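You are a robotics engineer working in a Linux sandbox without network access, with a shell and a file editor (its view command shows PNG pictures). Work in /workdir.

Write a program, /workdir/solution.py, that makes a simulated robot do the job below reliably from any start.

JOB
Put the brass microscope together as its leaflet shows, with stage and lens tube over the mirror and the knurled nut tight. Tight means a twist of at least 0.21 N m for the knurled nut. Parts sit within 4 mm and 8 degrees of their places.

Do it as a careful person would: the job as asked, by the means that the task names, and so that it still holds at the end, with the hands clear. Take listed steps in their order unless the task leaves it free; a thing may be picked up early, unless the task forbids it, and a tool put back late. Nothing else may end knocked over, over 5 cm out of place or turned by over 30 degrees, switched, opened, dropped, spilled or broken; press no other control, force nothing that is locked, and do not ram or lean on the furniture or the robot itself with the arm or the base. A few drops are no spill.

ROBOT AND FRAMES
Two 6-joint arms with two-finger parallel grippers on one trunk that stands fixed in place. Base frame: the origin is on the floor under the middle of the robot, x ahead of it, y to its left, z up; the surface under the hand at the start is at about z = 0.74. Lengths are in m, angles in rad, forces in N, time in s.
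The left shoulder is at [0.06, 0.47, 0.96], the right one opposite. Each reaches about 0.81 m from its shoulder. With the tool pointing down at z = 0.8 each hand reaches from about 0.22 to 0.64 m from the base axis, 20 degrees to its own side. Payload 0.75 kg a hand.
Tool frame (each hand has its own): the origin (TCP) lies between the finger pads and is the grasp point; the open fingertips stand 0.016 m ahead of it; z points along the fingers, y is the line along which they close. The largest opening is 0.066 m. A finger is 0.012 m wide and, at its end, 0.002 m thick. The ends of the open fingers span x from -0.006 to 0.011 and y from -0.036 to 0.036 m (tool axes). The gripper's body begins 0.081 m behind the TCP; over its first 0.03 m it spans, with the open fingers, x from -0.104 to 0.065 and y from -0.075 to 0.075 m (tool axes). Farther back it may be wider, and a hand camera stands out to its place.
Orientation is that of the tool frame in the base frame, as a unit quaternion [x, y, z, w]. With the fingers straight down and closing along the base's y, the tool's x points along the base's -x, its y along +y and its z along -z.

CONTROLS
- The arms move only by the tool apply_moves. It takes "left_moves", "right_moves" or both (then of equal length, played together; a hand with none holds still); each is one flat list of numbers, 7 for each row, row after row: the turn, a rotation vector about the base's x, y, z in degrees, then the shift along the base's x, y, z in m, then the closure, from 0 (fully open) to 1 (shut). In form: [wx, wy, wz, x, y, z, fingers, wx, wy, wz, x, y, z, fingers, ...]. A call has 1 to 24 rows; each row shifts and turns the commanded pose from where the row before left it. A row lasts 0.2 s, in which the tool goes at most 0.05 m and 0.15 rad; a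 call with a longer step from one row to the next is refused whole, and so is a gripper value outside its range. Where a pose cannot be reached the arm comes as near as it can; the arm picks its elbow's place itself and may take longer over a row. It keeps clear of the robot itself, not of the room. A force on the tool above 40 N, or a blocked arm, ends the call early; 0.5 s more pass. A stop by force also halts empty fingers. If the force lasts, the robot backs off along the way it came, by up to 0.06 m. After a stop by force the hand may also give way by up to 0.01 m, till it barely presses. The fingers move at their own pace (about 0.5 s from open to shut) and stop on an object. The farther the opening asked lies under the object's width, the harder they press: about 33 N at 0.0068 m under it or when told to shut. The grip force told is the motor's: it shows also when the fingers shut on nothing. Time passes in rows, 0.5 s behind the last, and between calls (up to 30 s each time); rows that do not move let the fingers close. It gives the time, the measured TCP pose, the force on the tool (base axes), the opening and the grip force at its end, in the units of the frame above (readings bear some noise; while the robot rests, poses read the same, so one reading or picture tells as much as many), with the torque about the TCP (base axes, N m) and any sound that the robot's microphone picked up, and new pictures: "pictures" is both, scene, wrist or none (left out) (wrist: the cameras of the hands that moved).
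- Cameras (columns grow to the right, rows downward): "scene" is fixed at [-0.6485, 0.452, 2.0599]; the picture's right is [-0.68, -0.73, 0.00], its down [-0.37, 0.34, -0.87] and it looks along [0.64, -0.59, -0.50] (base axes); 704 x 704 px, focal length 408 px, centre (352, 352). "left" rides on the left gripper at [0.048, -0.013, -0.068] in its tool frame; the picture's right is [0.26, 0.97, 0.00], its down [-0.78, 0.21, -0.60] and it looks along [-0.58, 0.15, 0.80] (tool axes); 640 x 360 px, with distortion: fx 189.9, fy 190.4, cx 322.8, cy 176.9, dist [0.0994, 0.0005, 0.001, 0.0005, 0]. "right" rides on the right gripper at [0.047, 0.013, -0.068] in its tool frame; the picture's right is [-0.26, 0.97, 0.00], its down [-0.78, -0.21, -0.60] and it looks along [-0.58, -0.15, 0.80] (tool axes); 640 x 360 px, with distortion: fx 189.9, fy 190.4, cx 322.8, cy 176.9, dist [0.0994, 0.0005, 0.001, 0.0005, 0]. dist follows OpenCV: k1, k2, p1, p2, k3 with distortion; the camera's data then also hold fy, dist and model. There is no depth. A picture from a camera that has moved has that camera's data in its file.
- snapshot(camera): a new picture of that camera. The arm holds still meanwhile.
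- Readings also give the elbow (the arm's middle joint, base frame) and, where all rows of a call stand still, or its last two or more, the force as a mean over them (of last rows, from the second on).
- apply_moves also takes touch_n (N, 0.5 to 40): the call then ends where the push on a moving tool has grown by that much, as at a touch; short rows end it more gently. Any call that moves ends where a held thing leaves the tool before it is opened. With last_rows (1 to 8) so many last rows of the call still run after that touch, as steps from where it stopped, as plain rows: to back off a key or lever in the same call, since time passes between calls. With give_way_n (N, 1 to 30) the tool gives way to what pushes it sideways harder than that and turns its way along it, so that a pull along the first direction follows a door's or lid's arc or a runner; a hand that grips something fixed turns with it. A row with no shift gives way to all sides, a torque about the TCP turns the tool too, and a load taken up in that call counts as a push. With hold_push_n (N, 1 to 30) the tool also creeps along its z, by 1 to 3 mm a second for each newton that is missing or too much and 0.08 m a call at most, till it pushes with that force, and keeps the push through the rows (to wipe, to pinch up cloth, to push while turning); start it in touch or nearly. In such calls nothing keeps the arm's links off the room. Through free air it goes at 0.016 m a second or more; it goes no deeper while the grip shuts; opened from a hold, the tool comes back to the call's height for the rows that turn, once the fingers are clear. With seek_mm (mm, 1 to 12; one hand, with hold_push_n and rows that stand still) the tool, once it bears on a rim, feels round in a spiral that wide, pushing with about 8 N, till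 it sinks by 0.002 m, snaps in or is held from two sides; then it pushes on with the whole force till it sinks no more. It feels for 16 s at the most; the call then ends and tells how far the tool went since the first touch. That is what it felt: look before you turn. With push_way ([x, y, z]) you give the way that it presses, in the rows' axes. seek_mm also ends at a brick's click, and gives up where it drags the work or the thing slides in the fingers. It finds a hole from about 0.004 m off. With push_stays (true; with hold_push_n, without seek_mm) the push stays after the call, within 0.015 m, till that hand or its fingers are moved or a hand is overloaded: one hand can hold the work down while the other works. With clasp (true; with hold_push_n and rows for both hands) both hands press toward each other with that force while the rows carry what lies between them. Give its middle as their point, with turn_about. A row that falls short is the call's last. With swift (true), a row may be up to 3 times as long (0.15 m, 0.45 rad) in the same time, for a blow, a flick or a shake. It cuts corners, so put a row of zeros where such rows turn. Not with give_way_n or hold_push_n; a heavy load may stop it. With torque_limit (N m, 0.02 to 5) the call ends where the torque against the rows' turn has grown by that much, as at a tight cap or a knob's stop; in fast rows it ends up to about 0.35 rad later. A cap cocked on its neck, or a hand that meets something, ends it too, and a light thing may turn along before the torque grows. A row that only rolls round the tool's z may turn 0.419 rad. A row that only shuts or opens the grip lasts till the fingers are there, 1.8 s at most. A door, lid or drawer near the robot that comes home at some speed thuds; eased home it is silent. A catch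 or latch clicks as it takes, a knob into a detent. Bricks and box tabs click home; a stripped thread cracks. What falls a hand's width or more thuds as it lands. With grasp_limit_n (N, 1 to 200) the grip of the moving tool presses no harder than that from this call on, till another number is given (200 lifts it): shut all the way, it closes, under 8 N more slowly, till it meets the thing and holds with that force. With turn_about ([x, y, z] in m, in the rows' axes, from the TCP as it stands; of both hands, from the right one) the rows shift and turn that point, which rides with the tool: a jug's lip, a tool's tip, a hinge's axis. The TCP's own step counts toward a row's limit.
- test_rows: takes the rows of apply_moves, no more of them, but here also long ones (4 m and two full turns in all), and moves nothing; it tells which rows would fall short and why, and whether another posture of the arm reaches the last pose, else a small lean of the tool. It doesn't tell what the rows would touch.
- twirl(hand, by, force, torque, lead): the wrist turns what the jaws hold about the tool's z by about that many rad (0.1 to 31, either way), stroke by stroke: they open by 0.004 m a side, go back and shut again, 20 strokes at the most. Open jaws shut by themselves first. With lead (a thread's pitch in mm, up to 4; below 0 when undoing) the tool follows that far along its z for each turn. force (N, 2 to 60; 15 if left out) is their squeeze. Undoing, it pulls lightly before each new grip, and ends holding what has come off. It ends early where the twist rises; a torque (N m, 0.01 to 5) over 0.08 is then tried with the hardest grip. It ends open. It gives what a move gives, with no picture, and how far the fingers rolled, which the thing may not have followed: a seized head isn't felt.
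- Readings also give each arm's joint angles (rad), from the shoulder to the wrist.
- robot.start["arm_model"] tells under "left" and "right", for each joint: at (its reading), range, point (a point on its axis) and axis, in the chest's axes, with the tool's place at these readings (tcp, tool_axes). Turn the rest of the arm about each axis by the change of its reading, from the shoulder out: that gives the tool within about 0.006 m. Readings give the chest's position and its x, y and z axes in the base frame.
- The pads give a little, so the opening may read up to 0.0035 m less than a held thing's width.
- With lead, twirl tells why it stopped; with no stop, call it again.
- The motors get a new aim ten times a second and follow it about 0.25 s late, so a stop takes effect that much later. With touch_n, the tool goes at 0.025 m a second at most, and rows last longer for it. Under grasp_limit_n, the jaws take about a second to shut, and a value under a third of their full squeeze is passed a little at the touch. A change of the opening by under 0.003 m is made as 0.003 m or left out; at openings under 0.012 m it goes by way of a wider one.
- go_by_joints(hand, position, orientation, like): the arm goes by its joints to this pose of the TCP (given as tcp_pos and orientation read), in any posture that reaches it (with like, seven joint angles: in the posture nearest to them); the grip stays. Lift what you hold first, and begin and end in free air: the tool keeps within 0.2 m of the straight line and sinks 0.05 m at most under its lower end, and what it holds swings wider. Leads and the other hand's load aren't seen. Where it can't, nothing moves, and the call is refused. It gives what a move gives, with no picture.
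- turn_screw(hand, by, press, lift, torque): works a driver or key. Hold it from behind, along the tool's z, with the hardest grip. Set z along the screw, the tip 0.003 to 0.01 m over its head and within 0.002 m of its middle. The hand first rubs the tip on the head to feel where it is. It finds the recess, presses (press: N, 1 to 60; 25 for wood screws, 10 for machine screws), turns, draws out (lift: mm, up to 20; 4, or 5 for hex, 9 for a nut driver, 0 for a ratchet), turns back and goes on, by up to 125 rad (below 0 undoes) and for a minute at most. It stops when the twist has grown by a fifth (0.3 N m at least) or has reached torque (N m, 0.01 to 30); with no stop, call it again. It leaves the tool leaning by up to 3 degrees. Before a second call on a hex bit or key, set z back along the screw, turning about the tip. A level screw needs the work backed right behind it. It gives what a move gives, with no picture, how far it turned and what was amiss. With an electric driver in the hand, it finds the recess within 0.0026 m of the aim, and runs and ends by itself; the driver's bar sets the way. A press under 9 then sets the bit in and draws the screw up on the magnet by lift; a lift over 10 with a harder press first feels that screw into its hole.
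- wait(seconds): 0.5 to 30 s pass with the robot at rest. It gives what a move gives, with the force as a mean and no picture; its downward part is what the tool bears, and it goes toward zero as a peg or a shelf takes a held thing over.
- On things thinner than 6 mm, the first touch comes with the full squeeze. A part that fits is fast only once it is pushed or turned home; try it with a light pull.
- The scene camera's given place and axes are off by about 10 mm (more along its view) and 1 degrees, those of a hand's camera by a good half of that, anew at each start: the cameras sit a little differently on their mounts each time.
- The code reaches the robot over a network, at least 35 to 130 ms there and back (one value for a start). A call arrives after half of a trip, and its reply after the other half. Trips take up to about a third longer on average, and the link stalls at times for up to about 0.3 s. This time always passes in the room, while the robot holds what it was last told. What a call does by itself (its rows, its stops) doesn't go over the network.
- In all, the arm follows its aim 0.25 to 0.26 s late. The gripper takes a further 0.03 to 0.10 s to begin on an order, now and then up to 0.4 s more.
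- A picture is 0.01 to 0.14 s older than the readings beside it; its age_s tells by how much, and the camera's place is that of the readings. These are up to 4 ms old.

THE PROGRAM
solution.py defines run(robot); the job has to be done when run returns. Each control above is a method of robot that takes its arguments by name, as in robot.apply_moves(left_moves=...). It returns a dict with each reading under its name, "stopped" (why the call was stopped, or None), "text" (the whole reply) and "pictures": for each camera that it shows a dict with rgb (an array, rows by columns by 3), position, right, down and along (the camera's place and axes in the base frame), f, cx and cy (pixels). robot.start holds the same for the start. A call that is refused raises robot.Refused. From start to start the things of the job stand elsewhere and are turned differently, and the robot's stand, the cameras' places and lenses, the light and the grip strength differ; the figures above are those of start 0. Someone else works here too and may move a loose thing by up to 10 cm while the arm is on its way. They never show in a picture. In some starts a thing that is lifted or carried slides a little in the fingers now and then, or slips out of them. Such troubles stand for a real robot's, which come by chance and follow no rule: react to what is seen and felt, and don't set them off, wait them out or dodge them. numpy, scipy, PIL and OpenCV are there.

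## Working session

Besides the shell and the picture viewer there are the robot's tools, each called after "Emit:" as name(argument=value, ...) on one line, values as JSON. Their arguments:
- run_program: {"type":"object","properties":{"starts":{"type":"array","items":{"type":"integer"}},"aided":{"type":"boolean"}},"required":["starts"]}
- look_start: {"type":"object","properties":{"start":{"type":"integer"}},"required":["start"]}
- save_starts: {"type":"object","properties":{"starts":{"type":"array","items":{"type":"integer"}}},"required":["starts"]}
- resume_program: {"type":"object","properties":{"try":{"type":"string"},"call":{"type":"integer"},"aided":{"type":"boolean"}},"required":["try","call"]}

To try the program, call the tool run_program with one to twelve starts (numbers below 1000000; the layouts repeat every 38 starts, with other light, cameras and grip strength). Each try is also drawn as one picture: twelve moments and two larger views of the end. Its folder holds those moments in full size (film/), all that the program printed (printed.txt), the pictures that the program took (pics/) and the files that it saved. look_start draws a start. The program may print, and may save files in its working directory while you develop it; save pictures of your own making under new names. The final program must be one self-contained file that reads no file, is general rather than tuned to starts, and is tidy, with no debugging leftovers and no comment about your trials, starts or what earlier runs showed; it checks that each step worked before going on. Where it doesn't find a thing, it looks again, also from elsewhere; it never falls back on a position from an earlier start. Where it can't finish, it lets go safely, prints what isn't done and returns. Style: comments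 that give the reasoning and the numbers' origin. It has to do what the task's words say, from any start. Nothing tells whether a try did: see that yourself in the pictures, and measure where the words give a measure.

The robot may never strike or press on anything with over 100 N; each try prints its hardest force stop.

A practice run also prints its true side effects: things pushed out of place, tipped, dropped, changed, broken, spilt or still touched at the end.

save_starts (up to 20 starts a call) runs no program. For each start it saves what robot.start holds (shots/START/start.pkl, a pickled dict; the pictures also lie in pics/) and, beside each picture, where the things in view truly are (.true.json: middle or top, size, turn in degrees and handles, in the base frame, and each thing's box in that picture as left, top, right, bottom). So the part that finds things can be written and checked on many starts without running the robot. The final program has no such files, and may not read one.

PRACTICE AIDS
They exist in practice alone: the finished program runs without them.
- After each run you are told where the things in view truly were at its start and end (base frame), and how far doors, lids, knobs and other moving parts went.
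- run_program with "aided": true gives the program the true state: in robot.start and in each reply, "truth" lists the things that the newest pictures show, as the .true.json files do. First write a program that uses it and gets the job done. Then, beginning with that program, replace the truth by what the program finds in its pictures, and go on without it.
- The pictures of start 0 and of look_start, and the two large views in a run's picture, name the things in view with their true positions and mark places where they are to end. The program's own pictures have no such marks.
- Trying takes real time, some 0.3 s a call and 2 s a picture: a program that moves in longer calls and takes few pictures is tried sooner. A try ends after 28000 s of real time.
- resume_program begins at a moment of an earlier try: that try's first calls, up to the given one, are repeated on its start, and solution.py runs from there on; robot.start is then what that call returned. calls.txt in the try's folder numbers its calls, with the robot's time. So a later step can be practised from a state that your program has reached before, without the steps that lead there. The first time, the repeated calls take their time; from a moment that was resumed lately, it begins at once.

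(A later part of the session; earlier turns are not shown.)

```bash
cd /workdir; for s in 1 3 4 6 7 9; do echo "=== $s"; grep -v '^      ' runs/019_start$s/dbg.txt | cut -c1-220; done
```

```text
=== 1
MOVE 42 left foot table lean 15 [   0.   -0.   15. -100.   20.    0.]
   drag 68 left 84.7 gone 20.3 crept 1.0 force 11 [0.447, 0.094, 0.814] -84.0
   drag 71 left 66.8 gone 20.3 crept 0.3 force 11 [0.43, 0.1, 0.814] -79.0
   drag 74 left 52.6 gone 15.5 crept 1.2 force 11 [0.415, 0.103, 0.814] -76.0
   drag 77 left 38.1 gone 15.4 crept 2.7 force 11 [0.4, 0.103, 0.814] -74.0
   drag 80 left 22.9 gone 15.5 crept 3.9 force 11 [0.386, 0.101, 0.814] -73.0
   drag 83 left 12.1 gone 10.8 crept 4.1 force 11 [0.376, 0.098, 0.814] -74.0
   drag 86 left 5.1 gone 7.5 crept 3.0 force 14 [0.369, 0.095, 0.814] -75.0
  rests [-0.03  0.02  0.27  5.22  0.36  0.25] {'name': 'microscope foot', 'centre': [0.369, 0.095, 0.814], 'size': [0.1, 0.135, 0.149], 'yaw': -75.0, 'tilt': 0, 'foot_top_z': [0.74, 0.888]}
MOVE 96 right mirror seat lean 20 [  -0.94    0.79   21.06 -120.51  182.33  -15.62]
TROUBLE 116 the foot isn't where it was
FIND foot {'name': 'microscope foot', 'centre': [0.369, 0.095, 0.814], 'size': [0.1, 0.135, 0.149], 'yaw': -75.0, 'tilt': 0, 'foot_top_z': [0.74, 0.888]}
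MOVE 129 right mirror seat lean 21 [  10.64  -17.51   69.11   85.92  536.28 -249.84]
   at entry 146 [-1.53 -1.34 17.  ]
  rests [-0.94  0.29 58.3   0.89  0.24  1.51] {'name': 'swivel mirror', 'centre': [0.352, 0.09, 0.77], 'size': [0.039, 0.028, 0.045], 'yaw': -20.0, 'tilt': 0, 'foot_top_z': [0.747, 0.792]}
MOVE 191 left mirror seat lean 15 [ -1.     0.11 -58.3    0.79   0.47  -1.51]
  rests [-0.7  -1.36 -2.99  1.39  0.27  0.63] {'name': 'swivel mirror', 'centre': [0.353, 0.09, 0.77], 'size': [0.039, 0.028, 0.045], 'yaw': -78.0, 'tilt': 0, 'foot_top_z': [0.747, 0.792]}
MOVE 221 left stage seat lean 10 [  -0.      0.01 -139.39  127.33 -153.73   64.09]
TROUBLE 223 the stage isn't where it was
FIND stage {'name': 'microscope stage', 'centre': [0.316, 0.234, 0.749], 'size': [0.07, 0.105, 0.018], 'yaw': 80.0, 'tilt': 0, 'foot_top_z': [0.74, 0.758]}
MOVE 234 left stage seat lean 5 [   0.01    0.12 -154.46  135.25 -135.07   63.87]
TROUBLE 255 the foot isn't where it was
Traceback (most recent call last):
  File "solution.py", line 1848, in run
    try: job.work(); print('DONE',len(R.log),'cpu',time.process_time()-t0)
  File "solution.py", line 1795, in work
    self.recover(last)
    ~~~~~~~~~~~~^^^^^^
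  File "solution.py", line 1785, in recover
    self.find(name, place)
    ~~~~~~~~~^^^^^^^^^^^^^
  File "solution.py", line 1537, in find
    self.tour(hand, near, 4)
    ~~~~~~~~~^^^^^^^^^^^^^^^
  File "solution.py", line 1500, in tour
    for tool in self.viewpoints(hand, target, count):
  File "solution.py", line 1487, in viewpoints
    scene, chosen = self.scene(), []
  File "solution.py", line 1412, in scene
    return Scene(self.hands, {name: self.belief.place(name) for name in self.belief.things()}, self.clutter, self.table)
  File "solution.py", line 753, in place
    return self.place(self.parent[name]) @ self.local[name]
  File "solution.py", line 752, in place
    return ARMS[side].tool(self.read[side] + self.offset[side])
KeyError: 'foot'

=== 3
MOVE 41 left foot table lean 0 [ -0.  -0.  15. -40. -80.   0.]
   drag 61 left 57.4 gone 32.3 crept 0.5 force 11 [0.397, 0.104, 0.814] -86.0
   drag 64 left 25.4 gone 32.4 crept 0.6 force 11 [0.38, 0.073, 0.814] -82.0
   drag 67 left 11.1 gone 35.2 crept 0.7 force 11 [0.365, 0.038, 0.814] -76.0
   drag 70 left 9.4 gone 1.7 crept 0.6 force 11 [0.366, 0.038, 0.814] -75.0
   drag 73 left 1.6 gone 7.8 crept 0.6 force 14 [0.382, 0.044, 0.821] -74.0
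  rests [-0.07 -0.    0.77 -1.99 -2.38  0.19] {'name': 'microscope foot', 'centre': [0.372, 0.041, 0.814], 'size': [0.1, 0.135, 0.149], 'yaw': -74.0, 'tilt': 0, 'foot_top_z': [0.74, 0.888]}
MOVE 83 right mirror seat lean 15 [  0.94  -0.42 -17.45  -3.58 121.71 -15.17]
TROUBLE 105 the foot isn't where it was
FIND foot {'name': 'microscope foot', 'centre': [0.372, 0.041, 0.814], 'size': [0.1, 0.135, 0.149], 'yaw': -74.0, 'tilt': 0, 'foot_top_z': [0.74, 0.888]}
MOVE 116 right mirror seat lean 14 [  22.14    3.63 -164.72   75.1   481.23 -253.87]
TROUBLE 120 the foot isn't where it was
FIND foot {'name': 'microscope foot', 'centre': [0.372, 0.041, 0.814], 'size': [0.1, 0.135, 0.149], 'yaw': -74.0, 'tilt': 0, 'foot_top_z': [0.74, 0.888]}
MOVE 133 right mirror block lean 11 [ -10.86    7.91   92.6    72.38  363.12 -233.15]
   at entry 140 [-0.64 -0.28 17.61]
  rests [ 0.55 -0.81  0.68 -2.28 -3.76  9.92] {'name': 'swivel mirror', 'centre': [0.356, -0.089, 0.784], 'size': [0.039, 0.028, 0.045], 'yaw': -175.0, 'tilt': 0, 'foot_top_z': [0.761, 0.806]}
MOVE 162 right mirror seat lean 15 [ -1.09   0.02 100.72   5.01 121.73 -24.02]
TROUBLE 165 the mirror isn't where it was
FIND mirror {'name': 'swivel mirror', 'centre': [0.356, -0.089, 0.784], 'size': [0.039, 0.028, 0.045], 'yaw': -175.0, 'tilt': 0, 'foot_top_z': [0.761, 0.806]}
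MOVE 176 right mirror seat lean 15 [  0.04   0.04 101.55  -7.58 129.32 -15.02]
TROUBLE 196 the foot isn't where it was
FIND foot {'name': 'microscope foot', 'centre': [0.372, 0.041, 0.814], 'size': [0.1, 0.135, 0.149], 'yaw': -74.0, 'tilt': 0, 'foot_top_z': [0.74, 0.888]}
MOVE 208 right mirror seat lean 16 [  -0.38  -15.23   15.03   88.44  480.3  -248.65]
TROUBLE 212 the foot isn't where it was
FIND foot {'name': 'microscope foot', 'centre': [0.372, 0.041, 0.814], 'size': [0.1, 0.135, 0.149], 'yaw': -74.0, 'tilt': 0, 'foot_top_z': [0.74, 0.888]}
MOVE 225 right mirror seat lean 16 [  -0.58  -15.27   14.75   87.51  479.02 -249.3 ]
TROUBLE 229 the foot isn't where it was
FIND foot {'name': 'microscope foot', 'centre': [0.372, 0.041, 0.814], 'size': [0.1, 0.135, 0.149], 'yaw': -74.0, 'tilt': 0, 'foot_top_z': [0.74, 0.888]}
MOVE 241 right mirror seat lean 16 [  -0.54  -15.34   14.98   90.23  478.12 -248.89]
TROUBLE 245 the foot isn't where it was
DONE 247 cpu 17.269164222999997
=== 4
MOVE 40 right arm table lean 0 [   0.01   -0.04   -2.89  116.02 -202.92   -0.32]
  rests [-0.01 -0.03  0.62  2.71  0.02 -0.34] {'name': 'microscope arm', 'centre': [0.487, -0.278, 0.752], 'size': [0.034, 0.09, 0.024], 'yaw': 121.0, 'tilt': 0, 'foot_top_z': [0.74, 0.764]}
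MOVE 76 right foot table lean 45 [   0.    0.    0. -140.  -40.    0.]
TROUBLE 87 the foot isn't where it was
FIND foot {'name': 'microscope foot', 'centre': [0.512, -0.015, 0.814], 'size': [0.1, 0.135, 0.149], 'yaw': -90.0, 'tilt': 0, 'foot_top_z': [0.74, 0.888]}
MOVE 102 right foot table lean 45 [   0.    0.    0. -140.  -40.    0.]
TROUBLE 115 the foot isn't where it was
FIND foot {'name': 'microscope foot', 'centre': [0.512, -0.015, 0.814], 'size': [0.1, 0.135, 0.149], 'yaw': -90.0, 'tilt': 0, 'foot_top_z': [0.74, 0.888]}
MOVE 130 right foot table lean 45 [   0.    0.    0. -140.  -40.    0.]
TROUBLE 142 the foot isn't where it was
FIND foot {'name': 'microscope foot', 'centre': [0.512, -0.015, 0.814], 'size': [0.1, 0.135, 0.149], 'yaw': -90.0, 'tilt': 0, 'foot_top_z': [0.74, 0.888]}
MOVE 157 right foot table lean 45 [   0.    0.    0. -140.  -40.    0.]
TROUBLE 169 the foot isn't where it was
FIND foot {'name': 'microscope foot', 'centre': [0.512, -0.015, 0.814], 'size': [0.1, 0.135, 0.149], 'yaw': -90.0, 'tilt': 0, 'foot_top_z': [0.74, 0.888]}
MOVE 184 right foot table lean 45 [   0.    0.    0. -140.  -40.    0.]
TROUBLE 197 the foot isn't where it was
FIND foot {'name': 'microscope foot', 'centre': [0.512, -0.015, 0.814], 'size': [0.1, 0.135, 0.149], 'yaw': -90.0, 'tilt': 0, 'foot_top_z': [0.74, 0.888]}
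MOVE 211 right foot table lean 45 [   0.    0.    0. -140.  -40.    0.]
TROUBLE 225 the foot isn't where it was
FIND foot {'name': 'microscope foot', 'centre': [0.512, -0.015, 0.814], 'size': [0.1, 0.135, 0.149], 'yaw': -90.0, 'tilt': 0, 'foot_top_z': [0.74, 0.888]}
MOVE 239 right foot table lean 45 [   0.    0.    0. -140.  -40.    0.]
TROUBLE 253 the foot isn't where it was
DONE 254 cpu 20.67132078
=== 6
MOVE 42 left foot table lean 20 [   0.    0.   30. -140. -100.    0.]
   drag 67 left 149.7 gone 22.0 crept 2.4 force 11 [0.443, 0.07, 0.814] -85.0
   drag 70 left 138.1 gone 11.9 crept 2.9 force 11 [0.433, 0.062, 0.814] -80.0
   drag 73 left 112.6 gone 25.6 crept 3.6 force 14 [0.413, 0.044, 0.814] -75.0
   drag 76 left 91.6 gone 21.1 crept 4.0 force 14 [0.396, 0.031, 0.814] -72.0
   drag 79 left 82.8 gone 9.4 crept 4.0 force 14 [0.388, 0.025, 0.814] -68.0
   drag 82 left 38.6 gone 45.0 crept 2.7 force 17 [0.351, -0.002, 0.814] -65.0
   drag 85 left 19.9 gone 21.6 crept 2.6 force 17 [0.334, -0.016, 0.814] -61.0
   drag 88 left 9.3 gone 10.7 crept 2.9 force 17 [0.33, -0.026, 0.814] -61.0
   drag 91 left 6.6 gone 2.8 crept 3.4 force 20 [0.33, -0.03, 0.814] -60.0
  rests [-0.01 -0.05  2.93  0.99 10.62  0.14] {'name': 'microscope foot', 'centre': [0.331, -0.027, 0.814], 'size': [0.1, 0.135, 0.149], 'yaw': -57.0, 'tilt': 0, 'foot_top_z': [0.74, 0.888]}
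MOVE 101 right mirror seat lean 15 [  -1.85   -0.48   20.87 -153.9    81.37  -14.75]
   at entry 129 [ 0.54  0.35 16.22]
  rests [-0.23 -1.48  0.76  0.42  0.02  0.41] {'name': 'swivel mirror', 'centre': [0.316, -0.036, 0.77], 'size': [0.039, 0.028, 0.045], 'yaw': -58.0, 'tilt': 0, 'foot_top_z': [0.747, 0.792]}
MOVE 141 left stage seat lean 10 [   0.05    0.03   72.7     0.1  -262.57   63.69]
   at entry 172 [-0.06 -0.66 87.92]
  rests [ 0.22  1.95  0.34 -0.06 -0.28  0.89] {'name': 'microscope stage', 'centre': [0.333, -0.025, 0.812], 'size': [0.07, 0.105, 0.018], 'yaw': -57.0, 'tilt': 2, 'foot_top_z': [0.801, 0.823]}
MOVE 213 left column seat lean 25 [   0.15    0.09  -22.35 -213.85 -105.34   82.03]
   at entry 238 [ 0.04 -0.36 69.21]
  rests [ 1.5   1.43 15.05 -0.42  0.93  0.15] {'name': 'brass column', 'centre': [0.366, -0.004, 0.84], 'size': [0.025, 0.025, 0.034], 'yaw': -37.0, 'tilt': 2, 'foot_top_z': [0.822, 0.857]}
MOVE 257 left arm seat lean 5 [   0.05   -0.05  -13.24 -193.5  -250.32  115.56]
TROUBLE 260 the arm isn't where it was
FIND arm {'name': 'microscope arm', 'centre': [0.573, 0.292, 0.752], 'size': [0.034, 0.09, 0.024], 'yaw': -44.0, 'tilt': 0, 'foot_top_z': [0.74, 0.764]}
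MOVE 261 left arm seat lean 10 [   0.09   -0.05  -13.35 -227.06 -321.19  115.74]
   STOP 277 apply_moves stopped in row 1 (left hand): the held thing left the tool; the commanded pose is now the measured one []
TROUBLE 278 the arm slipped out of the fingers
FIND arm {'name': 'microscope arm', 'centre': [0.574, 0.294, 0.752], 'size': [0.034, 0.09, 0.024], 'yaw': -44.0, 'tilt': 0, 'foot_top_z': [0.74, 0.764]}
MOVE 285 left arm seat lean 10 [   0.09   -0.06  -13.34 -227.98 -323.27  115.71]
   at entry 322 [-0.48 -0.88 36.76]
  rests [ 1.24  1.55 -1.19  0.05 -0.21  1.3 ] {'name': 'microscope arm', 'centre': [0.339, -0.021, 0.867], 'size': [0.034, 0.09, 0.024], 'yaw': -57.0, 'tilt': 3, 'foot_top_z': [0.853, 0.881]}
MOVE 341 left nut seat lean 10 [   0.11    0.    -65.26   93.68 -135.76  141.27]
   at entry 371 [-0.49 -0.07 10.64]
  rests [ -0.18  -0.49 -59.65   0.56  -0.49   1.42] {'name': 'knurled nut', 'centre': [0.366, -0.004, 0.889], 'size': [0.03, 0.03, 0.015], 'yaw': -117.0, 'tilt': 0, 'foot_top_z': [0.881, 0.896]}
   stroke 0 401 [-0.91  0.07 -0.79] gap 0.0293 nut z [  0.44  -0.17 142.04] {'name': 'knurled nut', 'centre': [0.367, -0.004, 0.889], 'size': [0.03, 0.03, 0.015], 'yaw': -117.0, 'tilt': 0, 'foot_top_z': [0.881, 0.897]}
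   stroke 1 417 [-0.57  0.12  1.32] gap 0.0285 nut z [  0.36  -0.37 140.82] {'name': 'knurled nut', 'centre': [0.366, -0.004, 0.888], 'size': [0.03, 0.03, 0.015], 'yaw': -66.0, 'tilt': 0, 'foot_top_z': [0.88, 0.895]}
   stroke 2 426 [-0.32 -0.69 -0.75] gap 0.0289 nut z [  0.27  -0.2  139.69] {'name': 'knurled nut', 'centre': [0.366, -0.004, 0.887], 'size': [0.03, 0.03, 0.015], 'yaw': -16.0, 'tilt': 0, 'foot_top_z': [0.879, 0.894]}
   stroke 3 434 [ 0.81  0.47 -0.88] gap 0.0293 nut z [  0.21  -0.07 138.76] {'name': 'knurled nut', 'centre': [0.366, -0.004, 0.886], 'size': [0.03, 0.03, 0.015], 'yaw': 42.0, 'tilt': 0, 'foot_top_z': [0.878, 0.893]}
   stroke 4 443 [-0.75  0.61  0.42] gap 0.0289 nut z [  0.14  -0.16 137.76] {'name': 'knurled nut', 'centre': [0.366, -0.004, 0.885], 'size': [0.03, 0.03, 0.015], 'yaw': 102.0, 'tilt': 0, 'foot_top_z': [0.877, 0.892]}
   stroke 5 454 [-0.25 -0.04 -3.36] gap 0.0289 nut z [  0.04  -0.15 136.99] {'name': 'knurled nut', 'centre': [0.366, -0.004, 0.884], 'size': [0.03, 0.03, 0.015], 'yaw': 168.0, 'tilt': 0, 'foot_top_z': [0.876, 0.891]}
   stroke 6 465 [-0.9  -0.09 -1.98] gap 0.0293 nut z [  0.09  -0.17 135.84] {'name': 'knurled nut', 'centre': [0.366, -0.004, 0.883], 'size': [0.03, 0.03, 0.015], 'yaw': -138.0, 'tilt': 0, 'foot_top_z': [0.875, 0.89]}
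   stroke 7 476 [-0.39  0.65 -1.18] gap 0.0289 nut z [  0.24  -0.39 134.44] {'name': 'knurled nut', 'centre': [0.366, -0.004, 0.882], 'size': [0.03, 0.03, 0.015], 'yaw': -74.0, 'tilt': 0, 'foot_top_z': [0.874, 0.889]}
   STOP 476 apply_moves stopped in row 8 (right hand): the torque grew by the amount asked; the commanded pose is now the measured one []
MOVE 491 left tube seat lean 15 [   0.12   -0.02  -10.28  -35.47 -166.07   82.94]
   at entry 518 [ 0.55 -0.37 59.66]
  rests [  0.07   0.23 -14.83   0.05  -1.88   1.24] {'name': 'lens tube', 'centre': [0.315, -0.035, 0.879], 'size': [0.034, 0.034, 0.111], 'yaw': -71.0, 'tilt': 0, 'foot_top_z': [0.824, 0.935]}
MOVE 535 left eyepiece seat lean 15 [   0.27   -0.14  -49.28 -140.06 -214.95  173.53]
   at entry 564 [-0.73  0.27 23.55]
  rests [  0.04   0.23 150.2   -0.01  -2.38   2.43] {'name': 'black eyepiece', 'centre': [0.315, -0.034, 0.931], 'size': [0.027, 0.027, 0.033], 'yaw': 93.0, 'tilt': 0, 'foot_top_z': [0.915, 0.948]}
MOVE 577 right eyepiece seat lean 0 [-0.17 -0.02 -0.19  1.28 -2.   -2.44]
  rests [ -0.94  -1.48 150.01   0.59  -1.36   2.75] {'name': 'black eyepiece', 'centre': [0.315, -0.035, 0.931], 'size': [0.027, 0.027, 0.033], 'yaw': 93.0, 'tilt': 0, 'foot_top_z': [0.915, 0.948]}
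DONE 608 cpu 26.263376285
=== 7
MOVE 41 right stage table lean 45 [   0.     -0.03  103.57 -318.34 -142.08    0.23]
  rests [-0.    0.01  0.48  0.18  1.54  0.16] {'name': 'microscope stage', 'centre': [0.282, -0.194, 0.749], 'size': [0.07, 0.105, 0.018], 'yaw': 1.0, 'tilt': 0, 'foot_top_z': [0.74, 0.758]}
MOVE 78 right foot table lean 25 [  0.   0.   0. -20. -80.   0.]
   drag 98 left 54.7 gone 27.8 crept 0.2 force 11 [0.405, -0.041, 0.814] -90.0
   drag 101 left 27.1 gone 27.7 crept 0.7 force 11 [0.397, -0.068, 0.814] -90.0
   drag 104 left 3.6 gone 23.7 crept 1.4 force 11 [0.391, -0.092, 0.814] -90.0
  rests [ 0.02  0.03 -0.41 -1.47  3.28 -0.22] {'name': 'microscope foot', 'centre': [0.391, -0.092, 0.814], 'size': [0.1, 0.135, 0.149], 'yaw': -90.0, 'tilt': 0, 'foot_top_z': [0.74, 0.888]}
MOVE 114 right mirror seat lean 15 [  0.07  -0.59  -9.35 -89.53 101.65 -14.37]
   at entry 145 [ 0.67  0.4  16.18]
  rests [-0.58 -2.06 -0.24  1.7   1.55  0.92] {'name': 'swivel mirror', 'centre': [0.373, -0.094, 0.77], 'size': [0.039, 0.028, 0.045], 'yaw': -90.0, 'tilt': 0, 'foot_top_z': [0.747, 0.792]}
MOVE 166 right stage seat lean 0 [ -0.15   0.02 -90.54 152.42  63.41  64.4 ]
   at entry 190 [-0.15  0.53 88.54]
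  rests [-0.83  2.13  0.53 -0.15 -0.22  1.54] {'name': 'microscope stage', 'centre': [0.393, -0.093, 0.812], 'size': [0.07, 0.105, 0.018], 'yaw': -89.0, 'tilt': 2, 'foot_top_z': [0.801, 0.823]}
MOVE 229 right column seat lean 0 [  0.08  -0.   -16.5  139.91 -72.83  82.14]
   at entry 259 [ 0.31 -0.01 71.04]
  rests [ 1.69  2.01 45.26 -0.23  0.78  1.19] {'name': 'brass column', 'centre': [0.432, -0.093, 0.84], 'size': [0.025, 0.025, 0.034], 'yaw': -45.0, 'tilt': 2, 'foot_top_z': [0.822, 0.857]}
MOVE 282 left arm table lean 15 [  -0.04    0.04   33.82 -308.82  -94.77    0.16]
  rests [-0.01  0.01  0.24  1.87  1.02  0.04] {'name': 'microscope arm', 'centre': [0.268, 0.013, 0.752], 'size': [0.034, 0.09, 0.024], 'yaw': -30.0, 'tilt': 0, 'foot_top_z': [0.74, 0.764]}
MOVE 316 right arm seat lean 10 [   0.06    0.02  -59.53  150.41 -133.31  116.16]
   at entry 340 [-0.6   0.19 36.68]
  rests [-1.78  2.63  0.19 -0.1   0.55  1.36] {'name': 'microscope arm', 'centre': [0.401, -0.093, 0.867], 'size': [0.034, 0.09, 0.024], 'yaw': -89.0, 'tilt': 3, 'foot_top_z': [0.853, 0.881]}
MOVE 361 right nut seat lean 0 [ -0.03   0.02  21.79  65.67 150.15 141.48]
   at entry 395 [-0.03  1.98 12.64]
  rests [ -0.26  -0.27 104.75   0.45   0.21   1.03] {'name': 'knurled nut', 'centre': [0.433, -0.092, 0.889], 'size': [0.03, 0.03, 0.015], 'yaw': 16.0, 'tilt': 0, 'foot_top_z': [0.881, 0.896]}
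   stroke 0 421 [ 0.38 -0.74  0.58] gap 0.0294 nut z [  0.47   0.2  142.31] {'name': 'knurled nut', 'centre': [0.433, -0.092, 0.889], 'size': [0.03, 0.03, 0.015], 'yaw': 16.0, 'tilt': 0, 'foot_top_z': [0.881, 0.896]}
   stroke 1 430 [ 0.07 -0.18  0.07] gap 0.0293 nut z [  0.47   0.14 140.63] {'name': 'knurled nut', 'centre': [0.433, -0.092, 0.888], 'size': [0.03, 0.03, 0.015], 'yaw': 69.0, 'tilt': 0, 'foot_top_z': [0.88, 0.895]}
   stroke 2 438 [-0.87  0.46  0.56] gap 0.0285 nut z [  0.47   0.21 139.22] {'name': 'knurled nut', 'centre': [0.433, -0.092, 0.887], 'size': [0.03, 0.03, 0.015], 'yaw': 119.0, 'tilt': 0, 'foot_top_z': [0.879, 0.894]}
   stroke 3 446 [0.45 0.31 1.18] gap 0.0293 nut z [  0.4    0.22 138.21] {'name': 'knurled nut', 'centre': [0.433, -0.092, 0.886], 'size': [0.03, 0.03, 0.015], 'yaw': 170.0, 'tilt': 0, 'foot_top_z': [0.878, 0.893]}
   stroke 4 455 [ 0.05  0.6  -2.37] gap 0.0293 nut z [  0.4    0.24 137.28] {'name': 'knurled nut', 'centre': [0.433, -0.092, 0.885], 'size': [0.03, 0.03, 0.015], 'yaw': -129.0, 'tilt': 0, 'foot_top_z': [0.877, 0.892]}
   stroke 5 471 [ 0.16 -0.87 -0.58] gap 0.0289 nut z [  0.47   0.19 136.34] {'name': 'knurled nut', 'centre': [0.434, -0.094, 0.884], 'size': [0.03, 0.03, 0.015], 'yaw': -68.0, 'tilt': 0, 'foot_top_z': [0.876, 0.891]}
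   stroke 6 481 [-0.08  0.65  0.21] gap 0.0291 nut z [  0.53   0.26 135.12] {'name': 'knurled nut', 'centre': [0.434, -0.094, 0.883], 'size': [0.03, 0.03, 0.015], 'yaw': -8.0, 'tilt': 0, 'foot_top_z': [0.875, 0.89]}
   stroke 7 491 [-0.53  0.84  0.1 ] gap 0.0287 nut z [  0.68   0.14 133.9 ] {'name': 'knurled nut', 'centre': [0.432, -0.094, 0.882], 'size': [0.03, 0.03, 0.015], 'yaw': 68.0, 'tilt': 0, 'foot_top_z': [0.874, 0.889]}
   STOP 491 apply_moves stopped in row 11 (right hand): the held thing left the tool; the commanded pose is now the measured one []
TROUBLE 584 the nut isn't where it was
FIND nut {'name': 'knurled nut', 'centre': [0.453, -0.089, 0.882], 'size': [0.03, 0.03, 0.015], 'yaw': 71.0, 'tilt': 0, 'foot_top_z': [0.874, 0.889]}
MOVE 599 right nut seat lean 5 [  0.04  -0.03   4.82 -12.03  -2.21   7.41]
   STOP 614 apply_moves stopped in row 3 (right hand): the held thing left the tool; the commanded pose is now the measured one []
TROUBLE 615 the nut slipped out of the fingers
FIND nut {'name': 'knurled nut', 'centre': [0.454, -0.09, 0.882], 'size': [0.03, 0.03, 0.015], 'yaw': 71.0, 'tilt': 0, 'foot_top_z': [0.874, 0.889]}
MOVE 632 right nut seat lean 5 [  0.04  -0.03   4.83 -13.13  -1.09   7.4 ]
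   STOP 648 apply_moves stopped in row 1 (right hand): the held thing left the tool; the commanded pose is now the measured one []
TROUBLE 649 the nut slipped out of the fingers
FIND nut {'name': 'knurled nut', 'centre': [0.454, -0.09, 0.882], 'size': [0.03, 0.03, 0.015], 'yaw': 70.0, 'tilt': 0, 'foot_top_z': [0.874, 0.889]}
MOVE 666 right nut seat lean 5 [  0.04  -0.03   5.85 -13.18  -0.99   7.4 ]
   STOP 682 apply_moves stopped in row 1 (right hand): the held thing left the tool; the commanded pose is now the measured one []
TROUBLE 683 the nut slipped out of the fingers
FIND nut {'name': 'knurled nut', 'centre': [0.455, -0.091, 0.882], 'size': [0.03, 0.03, 0.015], 'yaw': 70.0, 'tilt': 0, 'foot_top_z': [0.874, 0.889]}
MOVE 699 right nut seat lean 5 [  0.04  -0.03   5.86 -14.28   0.03   7.4 ]
   STOP 713 apply_moves stopped in row 3 (right hand): the held thing left the tool; the commanded pose is now the measured one []
TROUBLE 714 the nut slipped out of the fingers
FIND nut {'name': 'knurled nut', 'centre': [0.455, -0.091, 0.882], 'size': [0.03, 0.03, 0.015], 'yaw': 70.0, 'tilt': 0, 'foot_top_z': [0.874, 0.889]}
MOVE 731 right nut seat lean 5 [  0.04  -0.03   5.86 -14.33   0.09   7.4 ]
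   STOP 745 apply_moves stopped in row 3 (right hand): the held thing left the tool; the commanded pose is now the measured one []
TROUBLE 746 the nut slipped out of the fingers
FIND nut {'name': 'knurled nut', 'centre': [0.456, -0.091, 0.882], 'size': [0.03, 0.03, 0.015], 'yaw': 70.0, 'tilt': 0, 'foot_top_z': [0.874, 0.889]}
MOVE 763 right nut seat lean 5 [  0.04  -0.04   5.86 -15.43   0.17   7.4 ]
   STOP 777 apply_moves stopped in row 3 (right hand): the held thing left the tool; the commanded pose is now the measured one []
TROUBLE 778 the nut slipped out of the fingers
Traceback (most recent call last):
  File "solution.py", line 1848, in run
    try: job.work(); print('DONE',len(R.log),'cpu',time.process_time()-t0)
  File "solution.py", line 1804, in work
    self.park(hand)
    ~~~~~~~~~^^^^^^
  File "solution.py", line 1428, in park
    self.travel(hand, tool)
    ~~~~~~~~~~~^^^^^^^^^^^^
  File "solution.py", line 1422, in travel
    hand.follow(way, 0.025 if carried else 0.04)
    ~~~~~~~~~~~^^^^^^^^^^^^^^^^^^^^^^^^^^^^^^^^^
  File "solution.py", line 888, in follow
    self.play(commands, rest=2)
    ~~~~~~~~~^^^^^^^^^^^^^^^^^^
  File "solution.py", line 859, in play
    raise Trouble(f"the {self.holds} slipped out of the fingers", self.holds)
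<run_path>.Trouble: the nut slipped out of the fingers

=== 9
MOVE 42 left foot table lean 20 [  0.   0.   0. -60.   0.   0.]
   drag 61 left 36.9 gone 24.2 crept 0.2 force 11 [0.489, 0.139, 0.814] -89.0
   drag 64 left 18.2 gone 19.2 crept 0.2 force 11 [0.469, 0.139, 0.814] -89.0
   drag 67 left 6.7 gone 11.8 crept 0.2 force 11 [0.458, 0.138, 0.814] -90.0
  rests [ 0.21 -0.11  0.32  5.55  3.53  0.26] {'name': 'microscope foot', 'centre': [0.458, 0.138, 0.814], 'size': [0.1, 0.135, 0.149], 'yaw': -90.0, 'tilt': 0, 'foot_top_z': [0.74, 0.888]}
MOVE 77 left mirror seat lean 15 [ -0.31  -0.36  11.31 100.25 118.26 -16.01]
   at entry 106 [ 0.5   0.01 16.92]
  rests [-0.49 -2.14 -1.34  2.34 -1.17  1.31] {'name': 'swivel mirror', 'centre': [0.439, 0.139, 0.77], 'size': [0.039, 0.028, 0.045], 'yaw': -91.0, 'tilt': 0, 'foot_top_z': [0.747, 0.792]}
MOVE 132 left stage seat lean 5 [   0.05    0.07   52.7     5.32 -174.88   63.97]
   at entry 163 [ 0.4  -0.65 87.47]
  rests [ 1.27  1.39 -0.46  0.18 -0.22 -0.35] {'name': 'microscope stage', 'centre': [0.46, 0.139, 0.812], 'size': [0.07, 0.105, 0.018], 'yaw': -91.0, 'tilt': 2, 'foot_top_z': [0.801, 0.823]}
MOVE 189 left column seat lean 5 [  -0.11   -0.05  -70.16  153.88 -103.76   81.92]
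   at entry 220 [-0.1   0.09 68.04]
  rests [  -2.35    0.81 -134.88    0.16    0.09    1.43] {'name': 'brass column', 'centre': [0.499, 0.138, 0.84], 'size': [0.025, 0.025, 0.034], 'yaw': 129.0, 'tilt': 2, 'foot_top_z': [0.822, 0.857]}
MOVE 260 left arm seat lean 25 [  -0.09    0.07   16.22 -169.78  -81.28  116.2 ]
   at entry 289 [ 0.67  0.08 36.14]
  rests [-0.41  2.33 -0.64 -0.02  0.42  0.44] {'name': 'microscope arm', 'centre': [0.467, 0.139, 0.867], 'size': [0.034, 0.09, 0.024], 'yaw': -91.0, 'tilt': 3, 'foot_top_z': [0.853, 0.881]}
MOVE 304 left nut seat lean 30 [ -0.07   0.03  44.65 178.23 290.46 141.31]
   at entry 329 [ 0.71 -0.23 10.65]
  rests [  -0.01   -0.95 -150.25    0.86   -0.21    0.82] {'name': 'knurled nut', 'centre': [0.499, 0.139, 0.889], 'size': [0.03, 0.03, 0.015], 'yaw': 119.0, 'tilt': 0, 'foot_top_z': [0.881, 0.896]}
   stroke 0 370 [-0.15 -0.83 -3.64] gap 0.0294 nut z [  0.82  -0.08 141.8 ] {'name': 'knurled nut', 'centre': [0.5, 0.139, 0.889], 'size': [0.03, 0.03, 0.015], 'yaw': 122.0, 'tilt': 0, 'foot_top_z': [0.881, 0.896]}
   stroke 1 380 [ 0.59 -0.25 -0.21] gap 0.0283 nut z [  0.5   -0.1  141.99] {'name': 'knurled nut', 'centre': [0.501, 0.144, 0.888], 'size': [0.03, 0.03, 0.015], 'yaw': -174.0, 'tilt': 0, 'foot_top_z': [0.88, 0.895]}
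TROUBLE 384 the nut isn't where it was
FIND nut {'name': 'knurled nut', 'centre': [0.512, 0.145, 0.887], 'size': [0.03, 0.03, 0.015], 'yaw': -121.0, 'tilt': 0, 'foot_top_z': [0.879, 0.894]}
MOVE 399 left nut seat lean 5 [ -0.04  -0.     0.7  -14.17  -5.51   2.42]
   STOP 413 apply_moves stopped in row 3 (left hand): the held thing left the tool; the commanded pose is now the measured one []
TROUBLE 414 the nut slipped out of the fingers
FIND nut {'name': 'knurled nut', 'centre': [0.514, 0.148, 0.887], 'size': [0.03, 0.03, 0.015], 'yaw': -118.0, 'tilt': 0, 'foot_top_z': [0.879, 0.894]}
MOVE 431 left nut seat lean 5 [ -0.04  -0.01  -2.3  -16.05  -8.54   2.43]
   STOP 446 apply_moves stopped in row 3 (left hand): the held thing left the tool; the commanded pose is now the measured one []
TROUBLE 447 the nut slipped out of the fingers
FIND nut {'name': 'knurled nut', 'centre': [0.516, 0.151, 0.887], 'size': [0.03, 0.03, 0.015], 'yaw': -117.0, 'tilt': 0, 'foot_top_z': [0.879, 0.894]}
MOVE 462 left nut seat lean 5 [ -0.04  -0.01  -3.29 -18.   -11.5    2.44]
   STOP 482 apply_moves stopped in row 3 (left hand): the held thing left the tool; the commanded pose is now the measured one []
TROUBLE 483 the nut slipped out of the fingers
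FIND nut {'name': 'knurled nut', 'centre': [0.516, 0.151, 0.887], 'size': [0.03, 0.03, 0.015], 'yaw': -116.0, 'tilt': 0, 'foot_top_z': [0.879, 0.894]}
MOVE 499 left nut seat lean 5 [ -0.04  -0.02  -4.28 -17.97 -11.41   2.44]
   STOP 514 apply_moves stopped in row 4 (left hand): the held thing left the tool; the commanded pose is now the measured one []
TROUBLE 515 the nut slipped out of the fingers
FIND nut {'name': 'knurled nut', 'centre': [0.518, 0.154, 0.887], 'size': [0.03, 0.03, 0.015], 'yaw': -115.0, 'tilt': 0, 'foot_top_z': [0.879, 0.894]}
MOVE 532 left nut seat lean 5 [ -0.04  -0.01   9.72 -19.91 -14.39   2.45]
   STOP 547 apply_moves stopped in row 4 (left hand): the held thing left the tool; the commanded pose is now the measured one []
TROUBLE 548 the nut slipped out of the fingers
FIND nut {'name': 'knurled nut', 'centre': [0.527, 0.154, 0.887], 'size': [0.03, 0.03, 0.015], 'yaw': -115.0, 'tilt': 0, 'foot_top_z': [0.879, 0.894]}
MOVE 565 left nut seat lean 10 [ -0.04  -0.02  -5.29 -28.76 -14.53   2.45]
   STOP 579 apply_moves stopped in row 5 (left hand): the held thing left the tool; the commanded pose is now the measured one []
TROUBLE 580 the nut slipped out of the fingers
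Traceback (most recent call last):
  File "solution.py", line 1848, in run
    try: job.work(); print('DONE',len(R.log),'cpu',time.process_time()-t0)
  File "solution.py", line 1804, in work
    self.park(hand)
    ~~~~~~~~~^^^^^^
  File "solution.py", line 1428, in park
    self.travel(hand, tool)
    ~~~~~~~~~~~^^^^^^^^^^^^
  File "solution.py", line 1422, in travel
    hand.follow(way, 0.025 if carried else 0.04)
    ~~~~~~~~~~~^^^^^^^^^^^^^^^^^^^^^^^^^^^^^^^^^
  File "solution.py", line 888, in follow
    self.play(commands, rest=2)
    ~~~~~~~~~^^^^^^^^^^^^^^^^^^
  File "solution.py", line 859, in play
    raise Trouble(f"the {self.holds} slipped out of the fingers", self.holds)
<run_path>.Trouble: the nut slipped out of the fingers
```

```bash
cd /workdir; for s in 6 7; do echo == $s; sed -n '/stroke 6/,/MOVE/p' runs/019_start$s/dbg.txt | cut -c1-120 | head -110; done; sed -n '/stroke 0/,/MOVE/p' runs/019_start9/dbg.txt | cut -c1-120
```

```text
== 6
   stroke 6 465 [-0.9  -0.09 -1.98] gap 0.0293 nut z [  0.09  -0.17 135.84] {'name': 'knurled nut', 'centre': [0.366, -0
       None 2.689734007842298 -0.09654588104063937
   stroke 7 476 [-0.39  0.65 -1.18] gap 0.0289 nut z [  0.24  -0.39 134.44] {'name': 'knurled nut', 'centre': [0.366, -0
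   STOP 476 apply_moves stopped in row 8 (right hand): the torque grew by the amount asked; the commanded pose is now th
       stopped in row 8 (right hand): the torque grew by the amount asked; the commanded pose is now the measured one -1
         -1.4409983102706962 -0.2637826299623841 [ 0.19  0.27 -1.63 -0.1   0.1  -0.1 ]
         -1.4067109402352442 -0.2624168978414795 [ 0.08  0.35 -1.95 -0.1   0.    0.  ]
         -1.3674221786288072 -0.2580561288795437 [ 0.31  0.18 -2.06  0.1  -0.1  -0.1 ]
         -1.3308260604442312 -0.3762402461143365 [ 0.21  0.25 -2.22 -0.1  -0.1   0.  ]
MOVE 491 left tube seat lean 15 [   0.12   -0.02  -10.28  -35.47 -166.07   82.94]
== 7
   stroke 6 481 [-0.08  0.65  0.21] gap 0.0291 nut z [  0.53   0.26 135.12] {'name': 'knurled nut', 'centre': [0.434, -0
       None 2.689524716695273 -0.06630320014202128
   stroke 7 491 [-0.53  0.84  0.1 ] gap 0.0287 nut z [  0.68   0.14 133.9 ] {'name': 'knurled nut', 'centre': [0.432, -0
   STOP 491 apply_moves stopped in row 11 (right hand): the held thing left the tool; the commanded pose is now the meas
       stopped in row 11 (right hand): the held thing left the tool; the commanded pose is now the measured one -0.76434
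         -0.7305819334309356 -0.10969530004985156 [-0.01 -0.17 -0.32  0.4  -0.   -0.1 ]
         -0.689208456947207 -0.12963891924931267 [-0.   -0.01 -0.29 -0.   -0.1   0.  ]
         -0.6543714513357268 -0.07138600560771272 [ 0.07 -0.1  -0.57  0.2   0.2  -0.1 ]
         -0.6089973484264837 -0.09359817308556198 [ 0.08  0.07 -0.31 -0.2   0.1   0.  ]
         -0.5741557888522331 -0.06979377809511056 [ 0.16 -0.03 -0.59 -0.1   0.3   0.  ]
         -0.527458381262043 -0.09998346184697884 [ 0.24 -0.02 -0.2  -0.2   0.7   0.  ]
         -0.4890561209581702 -0.05407946300631087 [ 0.13  0.26 -0.34 -1.1   0.1   0.  ]
         -0.4467799220251042 -0.09133664286804226 [ 0.37  0.18 -0.24 -0.9   0.6  -0.1 ]
         -0.40969536841236753 -0.0890511058464987 [ 0.48  0.04 -0.41 -0.5   0.9  -0.2 ]
         -0.36740952455171266 -0.07164697464737713 [ 0.37  0.34 -0.33 -1.    0.8  -0.2 ]
         -0.3292216749443784 -0.058811213137816135 [ 0.53  0.24 -0.45 -0.7   1.2  -0.3 ]
         -0.2869817918939639 -0.039601591486841926 [ 0.61  0.33 -0.35 -1.    1.3  -0.3 ]
         -0.24906321990070995 -0.021540508821133373 [ 0.69  0.24 -0.46 -0.6   1.8  -0.4 ]
         -0.20472914725453029 -0.09003349523117653 [ 0.77  0.33 -0.25 -0.9   1.8  -0.4 ]
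         -0.16846499608422955 -0.09457076935734236 [ 0.66  0.6  -0.51 -1.7   1.4  -0.5 ]
         -0.11959103025423651 -0.08935534747763099 [ 0.78  0.5  -0.05 -1.    1.4  -0.6 ]
         -0.08342072850847435 -0.09841121864692341 [ 0.9   0.36 -0.27 -0.5   1.8  -0.7 ]
         -0.04143188715306297 -0.06289436775347115 [ 0.82  0.53 -0.23 -0.8   1.   -0.7 ]
         -0.0026170407424091022 -0.04178765151780084 [ 1.06  0.28 -0.27 -0.3   1.6  -1.5 ]
         0.040437193897236934 -0.07392501470049226 [ 0.86  0.5  -0.11 -1.2   0.7  -1.3 ]
         0.07944362250953528 -0.08937515493248357 [ 0.94  0.41 -0.17 -1.    0.8  -1.4 ]
         0.12029333976730586 -0.05978537683332135 [ 0.98  0.53 -0.18 -0.9   0.9  -1.4 ]
         0.16338979997848832 -0.10765581569580666 [ 1.06  0.45 -0.01 -0.7   1.   -1.4 ]
         0.19862280717140846 -0.02675447958959334 [ 1.14  0.36 -0.29 -0.2   1.3  -1.6 ]
         0.24063993102703254 -0.07827462842483432 [ 1.22  0.28 -0.17 -0.    1.5  -1.6 ]
         0.2787188471084266 -0.04893217763903141 [ 1.22  0.28 -0.28 -0.2   1.3  -2.6 ]
         0.3177256503298056 -0.05959677447537767 [ 1.22  0.28 -0.33 -0.4   1.1  -3.1 ]
         0.35815942384976446 -0.07423967902266862 [ 1.06  0.45 -0.34 -0.8   0.4  -3.1 ]
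         0.40563757675668155 -0.017480448314449473 [ 1.43  0.65 -0.12 -0.6   0.7  -3.  ]
         0.4425105058286958 -0.08175523999008452 [ 1.67  0.4  -0.27 -0.4   1.   -3.4 ]
         0.48067556028205555 -0.092404828121436 [ 1.55  0.52 -0.39 -0.8   0.5  -3.3 ]
         0.5166231650111619 -0.06421178891847137 [ 1.47  0.59 -0.62 -1.2   0.2  -3.1 ]
         0.5628011376597399 -0.04250230045287816 [ 1.35  0.74 -0.28 -1.5  -0.2  -3.  ]
         0.6007952844645627 -0.11413769007659189 [ 1.55  0.52 -0.39 -1.    0.2  -2.7 ]
         0.6408779727485311 -0.05802026489437552 [ 1.78  0.27 -0.37 -0.9   0.2  -2.9 ]
         0.6780937872014495 -0.07495371069262992 [ 1.63  0.43 -0.55 -1.    0.1  -2.8 ]
         0.7239014993040579 -0.07588789767269824 [ 2.1  -0.05 -0.24  0.6   1.   -2.4 ]
         0.7609782929001726 -0.11699457720379752 [ 2.06 -0.02 -0.4   0.3   0.7  -2.8 ]
         0.8006091261872936 -0.0539188752945168 [ 2.06 -0.02 -0.4  -0.3   0.3  -3.  ]
         0.8394626532138776 -0.08286414498949426 [ 2.14 -0.11 -0.46 -0.3   0.3  -2.9 ]
         0.8825846773781534 -0.08921140246708323 [ 2.14 -0.1  -0.29 -0.3   0.2  -2.9 ]
         0.9178665762057617 -0.0493825216881041 [ 2.06 -0.03 -0.57 -0.3   0.1  -2.9 ]
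         0.9618665762057617 -0.09077712739774606 [ 2.06 -0.02 -0.34 -0.3   0.1  -2.9 ]
         1.0038500085671318 -0.0379851030385618 [ 2.06 -0.01 -0.23 -0.4  -0.   -2.9 ]
         1.0420789764466698 -0.060727077476093794 [ 2.18 -0.14 -0.33 -0.3  -0.   -3.  ]
         1.0770753223058191 -0.058275792529358585 [ 2.18 -0.15 -0.61 -0.4  -0.1  -2.9 ]
         1.1211381573241646 -0.08037622473943438 [ 2.5  -0.47 -0.36  0.1   0.3  -3.2 ]
         1.1611630974376506 -0.09253867015505483 [ 2.42 -0.39 -0.37 -0.2  -0.   -3.1 ]
         1.2041366419106683 -0.08940302415699432 [ 2.5  -0.46 -0.2  -0.2  -0.1  -3.  ]
         1.2381713582335196 -0.05759645534390651 [ 2.5  -0.48 -0.54 -0.2  -0.1  -3.  ]
         1.2773142801292576 -0.08867122834972242 [ 2.42 -0.4  -0.6  -0.3  -0.2  -3.  ]
         1.3224339064659234 -0.05046604475864415 [ 2.54 -0.51 -0.3  -0.1  -0.1  -3.3 ]
         1.3552593184001134 -0.0611184872669182 [ 2.46 -0.45 -0.7  -0.3  -0.1  -3.  ]
         1.4003968766452286 -0.09045624857201044 [ 2.74 -0.72 -0.4   0.2   0.3  -2.6 ]
         1.4392346774321951 -0.10810707208666259 [ 2.81 -0.81 -0.45  0.4   0.6  -2.7 ]
         1.4768050861531892 -0.11761467010072424 [ 2.89 -1.06 -0.54  0.7   0.6  -3.  ]
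         1.5145707186990287 -0.12852323870876664 [ 2.96 -1.15 -0.71  1.1   0.4  -3.1 ]
         1.554678114064156 -0.1760727295198354 [ 2.88 -1.07 -0.71  1.1   0.4  -3.1 ]
         1.5988964748810286 -0.1542176615527568 [ 2.88 -1.3  -0.39  1.6   0.6  -3.1 ]
         1.6340184248083747 -0.13117656905233852 [ 2.88 -1.31 -0.68  1.6   0.5  -3.1 ]
         1.674521836116818 -0.155106182708242 [ 3.07 -1.52 -0.67  2.3   0.7  -3.3 ]
         1.717753430950494 -0.13007770936805813 [ 3.08 -1.51 -0.5   2.3   0.5  -3.4 ]
         1.7541979389974942 -0.169019293930794 [ 3.   -1.44 -0.73  2.4   0.4  -3.4 ]
         1.7979454971506863 -0.13168343805994678 [ 2.83 -1.58 -0.41  2.5   0.3  -3.5 ]
         1.8331277873193494 -0.09799223842812213 [ 3.26 -2.06 -0.68  3.6   1.2  -3.1 ]
         1.8740750580562318 -0.13325914015214968 [ 3.22 -2.09 -0.61  3.6   1.   -3.2 ]
         1.9093131057465011 -0.14897559977920563 [ 3.17 -2.07 -0.9   3.2   0.4  -3.4 ]
         1.9572150550728635 -0.15512528528046943 [ 3.14 -2.16 -0.42  3.6   0.3  -3.5 ]
         1.9905192076283051 -0.12841340013684852 [ 3.13 -2.18 -0.81  3.4  -0.   -3.6 ]
         2.036602800765456 -0.08348658282601627 [ 2.9  -2.07 -0.41  2.6  -0.7  -3.6 ]
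         2.069984133781123 -0.13498282323793057 [ 2.89 -2.09 -0.81  2.7  -0.9  -3.6 ]
         2.1117729143265307 -0.13887367135341708 [ 2.81 -2.16 -0.68  2.9  -1.1  -3.6 ]
         2.149279569931557 -0.1310515149501101 [ 2.81 -2.17 -0.85  3.1  -1.3  -3.7 ]
         2.1924319284092153 -0.11149647409414999 [ 2.77 -2.2  -0.68  3.3  -1.5  -3.7 ]
         2.2272212867704178 -0.132350602958004 [ 2.68 -2.3  -0.95  3.5  -1.7  -3.7 ]
         2.265017982186706 -0.09698545615201117 [ 2.59 -2.38 -1.05  3.7  -1.9  -3.6 ]
         2.306533287331242 -0.12766083754097254 [ 2.59 -2.38 -0.99  3.9  -2.1  -3.6 ]
         2.3443220921376593 -0.1297333275632886 [ 2.51 -2.46 -1.1   4.1  -2.3  -3.6 ]
         2.3888795607027165 -0.10142069455617322 [ 2.43 -2.44 -0.86  4.5  -2.6  -3.6 ]
         2.424672163826111 -0.09933251661647094 [ 2.34 -2.54 -1.08  4.7  -2.8  -3.5 ]
         2.4634583004898953 -0.12478373165804951 [ 2.26 -2.62 -1.12  4.9  -3.   -3.5 ]
         2.5079735015580553 -0.12830469438893669 [ 2.26 -2.84 -0.81  5.4  -3.   -3.6 ]
         2.5427656303734345 -0.1011922696505488 [ 2.16 -2.93 -1.09  5.6  -3.2  -3.5 ]
         2.5826979232712906 -0.09896271919443649 [ 2.   -2.93 -1.08  5.9  -3.4  -3.5 ]
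         2.621122891972392 -0.1263219946471156 [ 1.99 -3.1  -1.18  6.1  -4.1  -3.3 ]
         2.6602745147731457 -0.055728697230231515 [ 1.95 -3.14 -1.23  6.3  -4.3  -3.3 ]
         2.7001934763623927 -0.09701685084876334 [ 1.87 -3.21 -1.21  6.5  -4.6  -3.3 ]
TROUBLE 584 the nut isn't where it was
FIND nut {'name': 'knurled nut', 'centre': [0.453, -0.089, 0.882], 'size': [0.03, 0.03, 0.015], 'yaw': 71.0, 'tilt': 0, 
MOVE 599 right nut seat lean 5 [  0.04  -0.03   4.82 -12.03  -2.21   7.41]
   stroke 0 370 [-0.15 -0.83 -3.64] gap 0.0294 nut z [  0.82  -0.08 141.8 ] {'name': 'knurled nut', 'centre': [0.5, 0.13
       None -2.692290231903792 -0.10726465748445135
   stroke 1 380 [ 0.59 -0.25 -0.21] gap 0.0283 nut z [  0.5   -0.1  141.99] {'name': 'knurled nut', 'centre': [0.501, 0.
       None -2.692978133146638 -0.1317623487361746
TROUBLE 384 the nut isn't where it was
FIND nut {'name': 'knurled nut', 'centre': [0.512, 0.145, 0.887], 'size': [0.03, 0.03, 0.015], 'yaw': -121.0, 'tilt': 0,
MOVE 399 left nut seat lean 5 [ -0.04  -0.     0.7  -14.17  -5.51   2.42]
```

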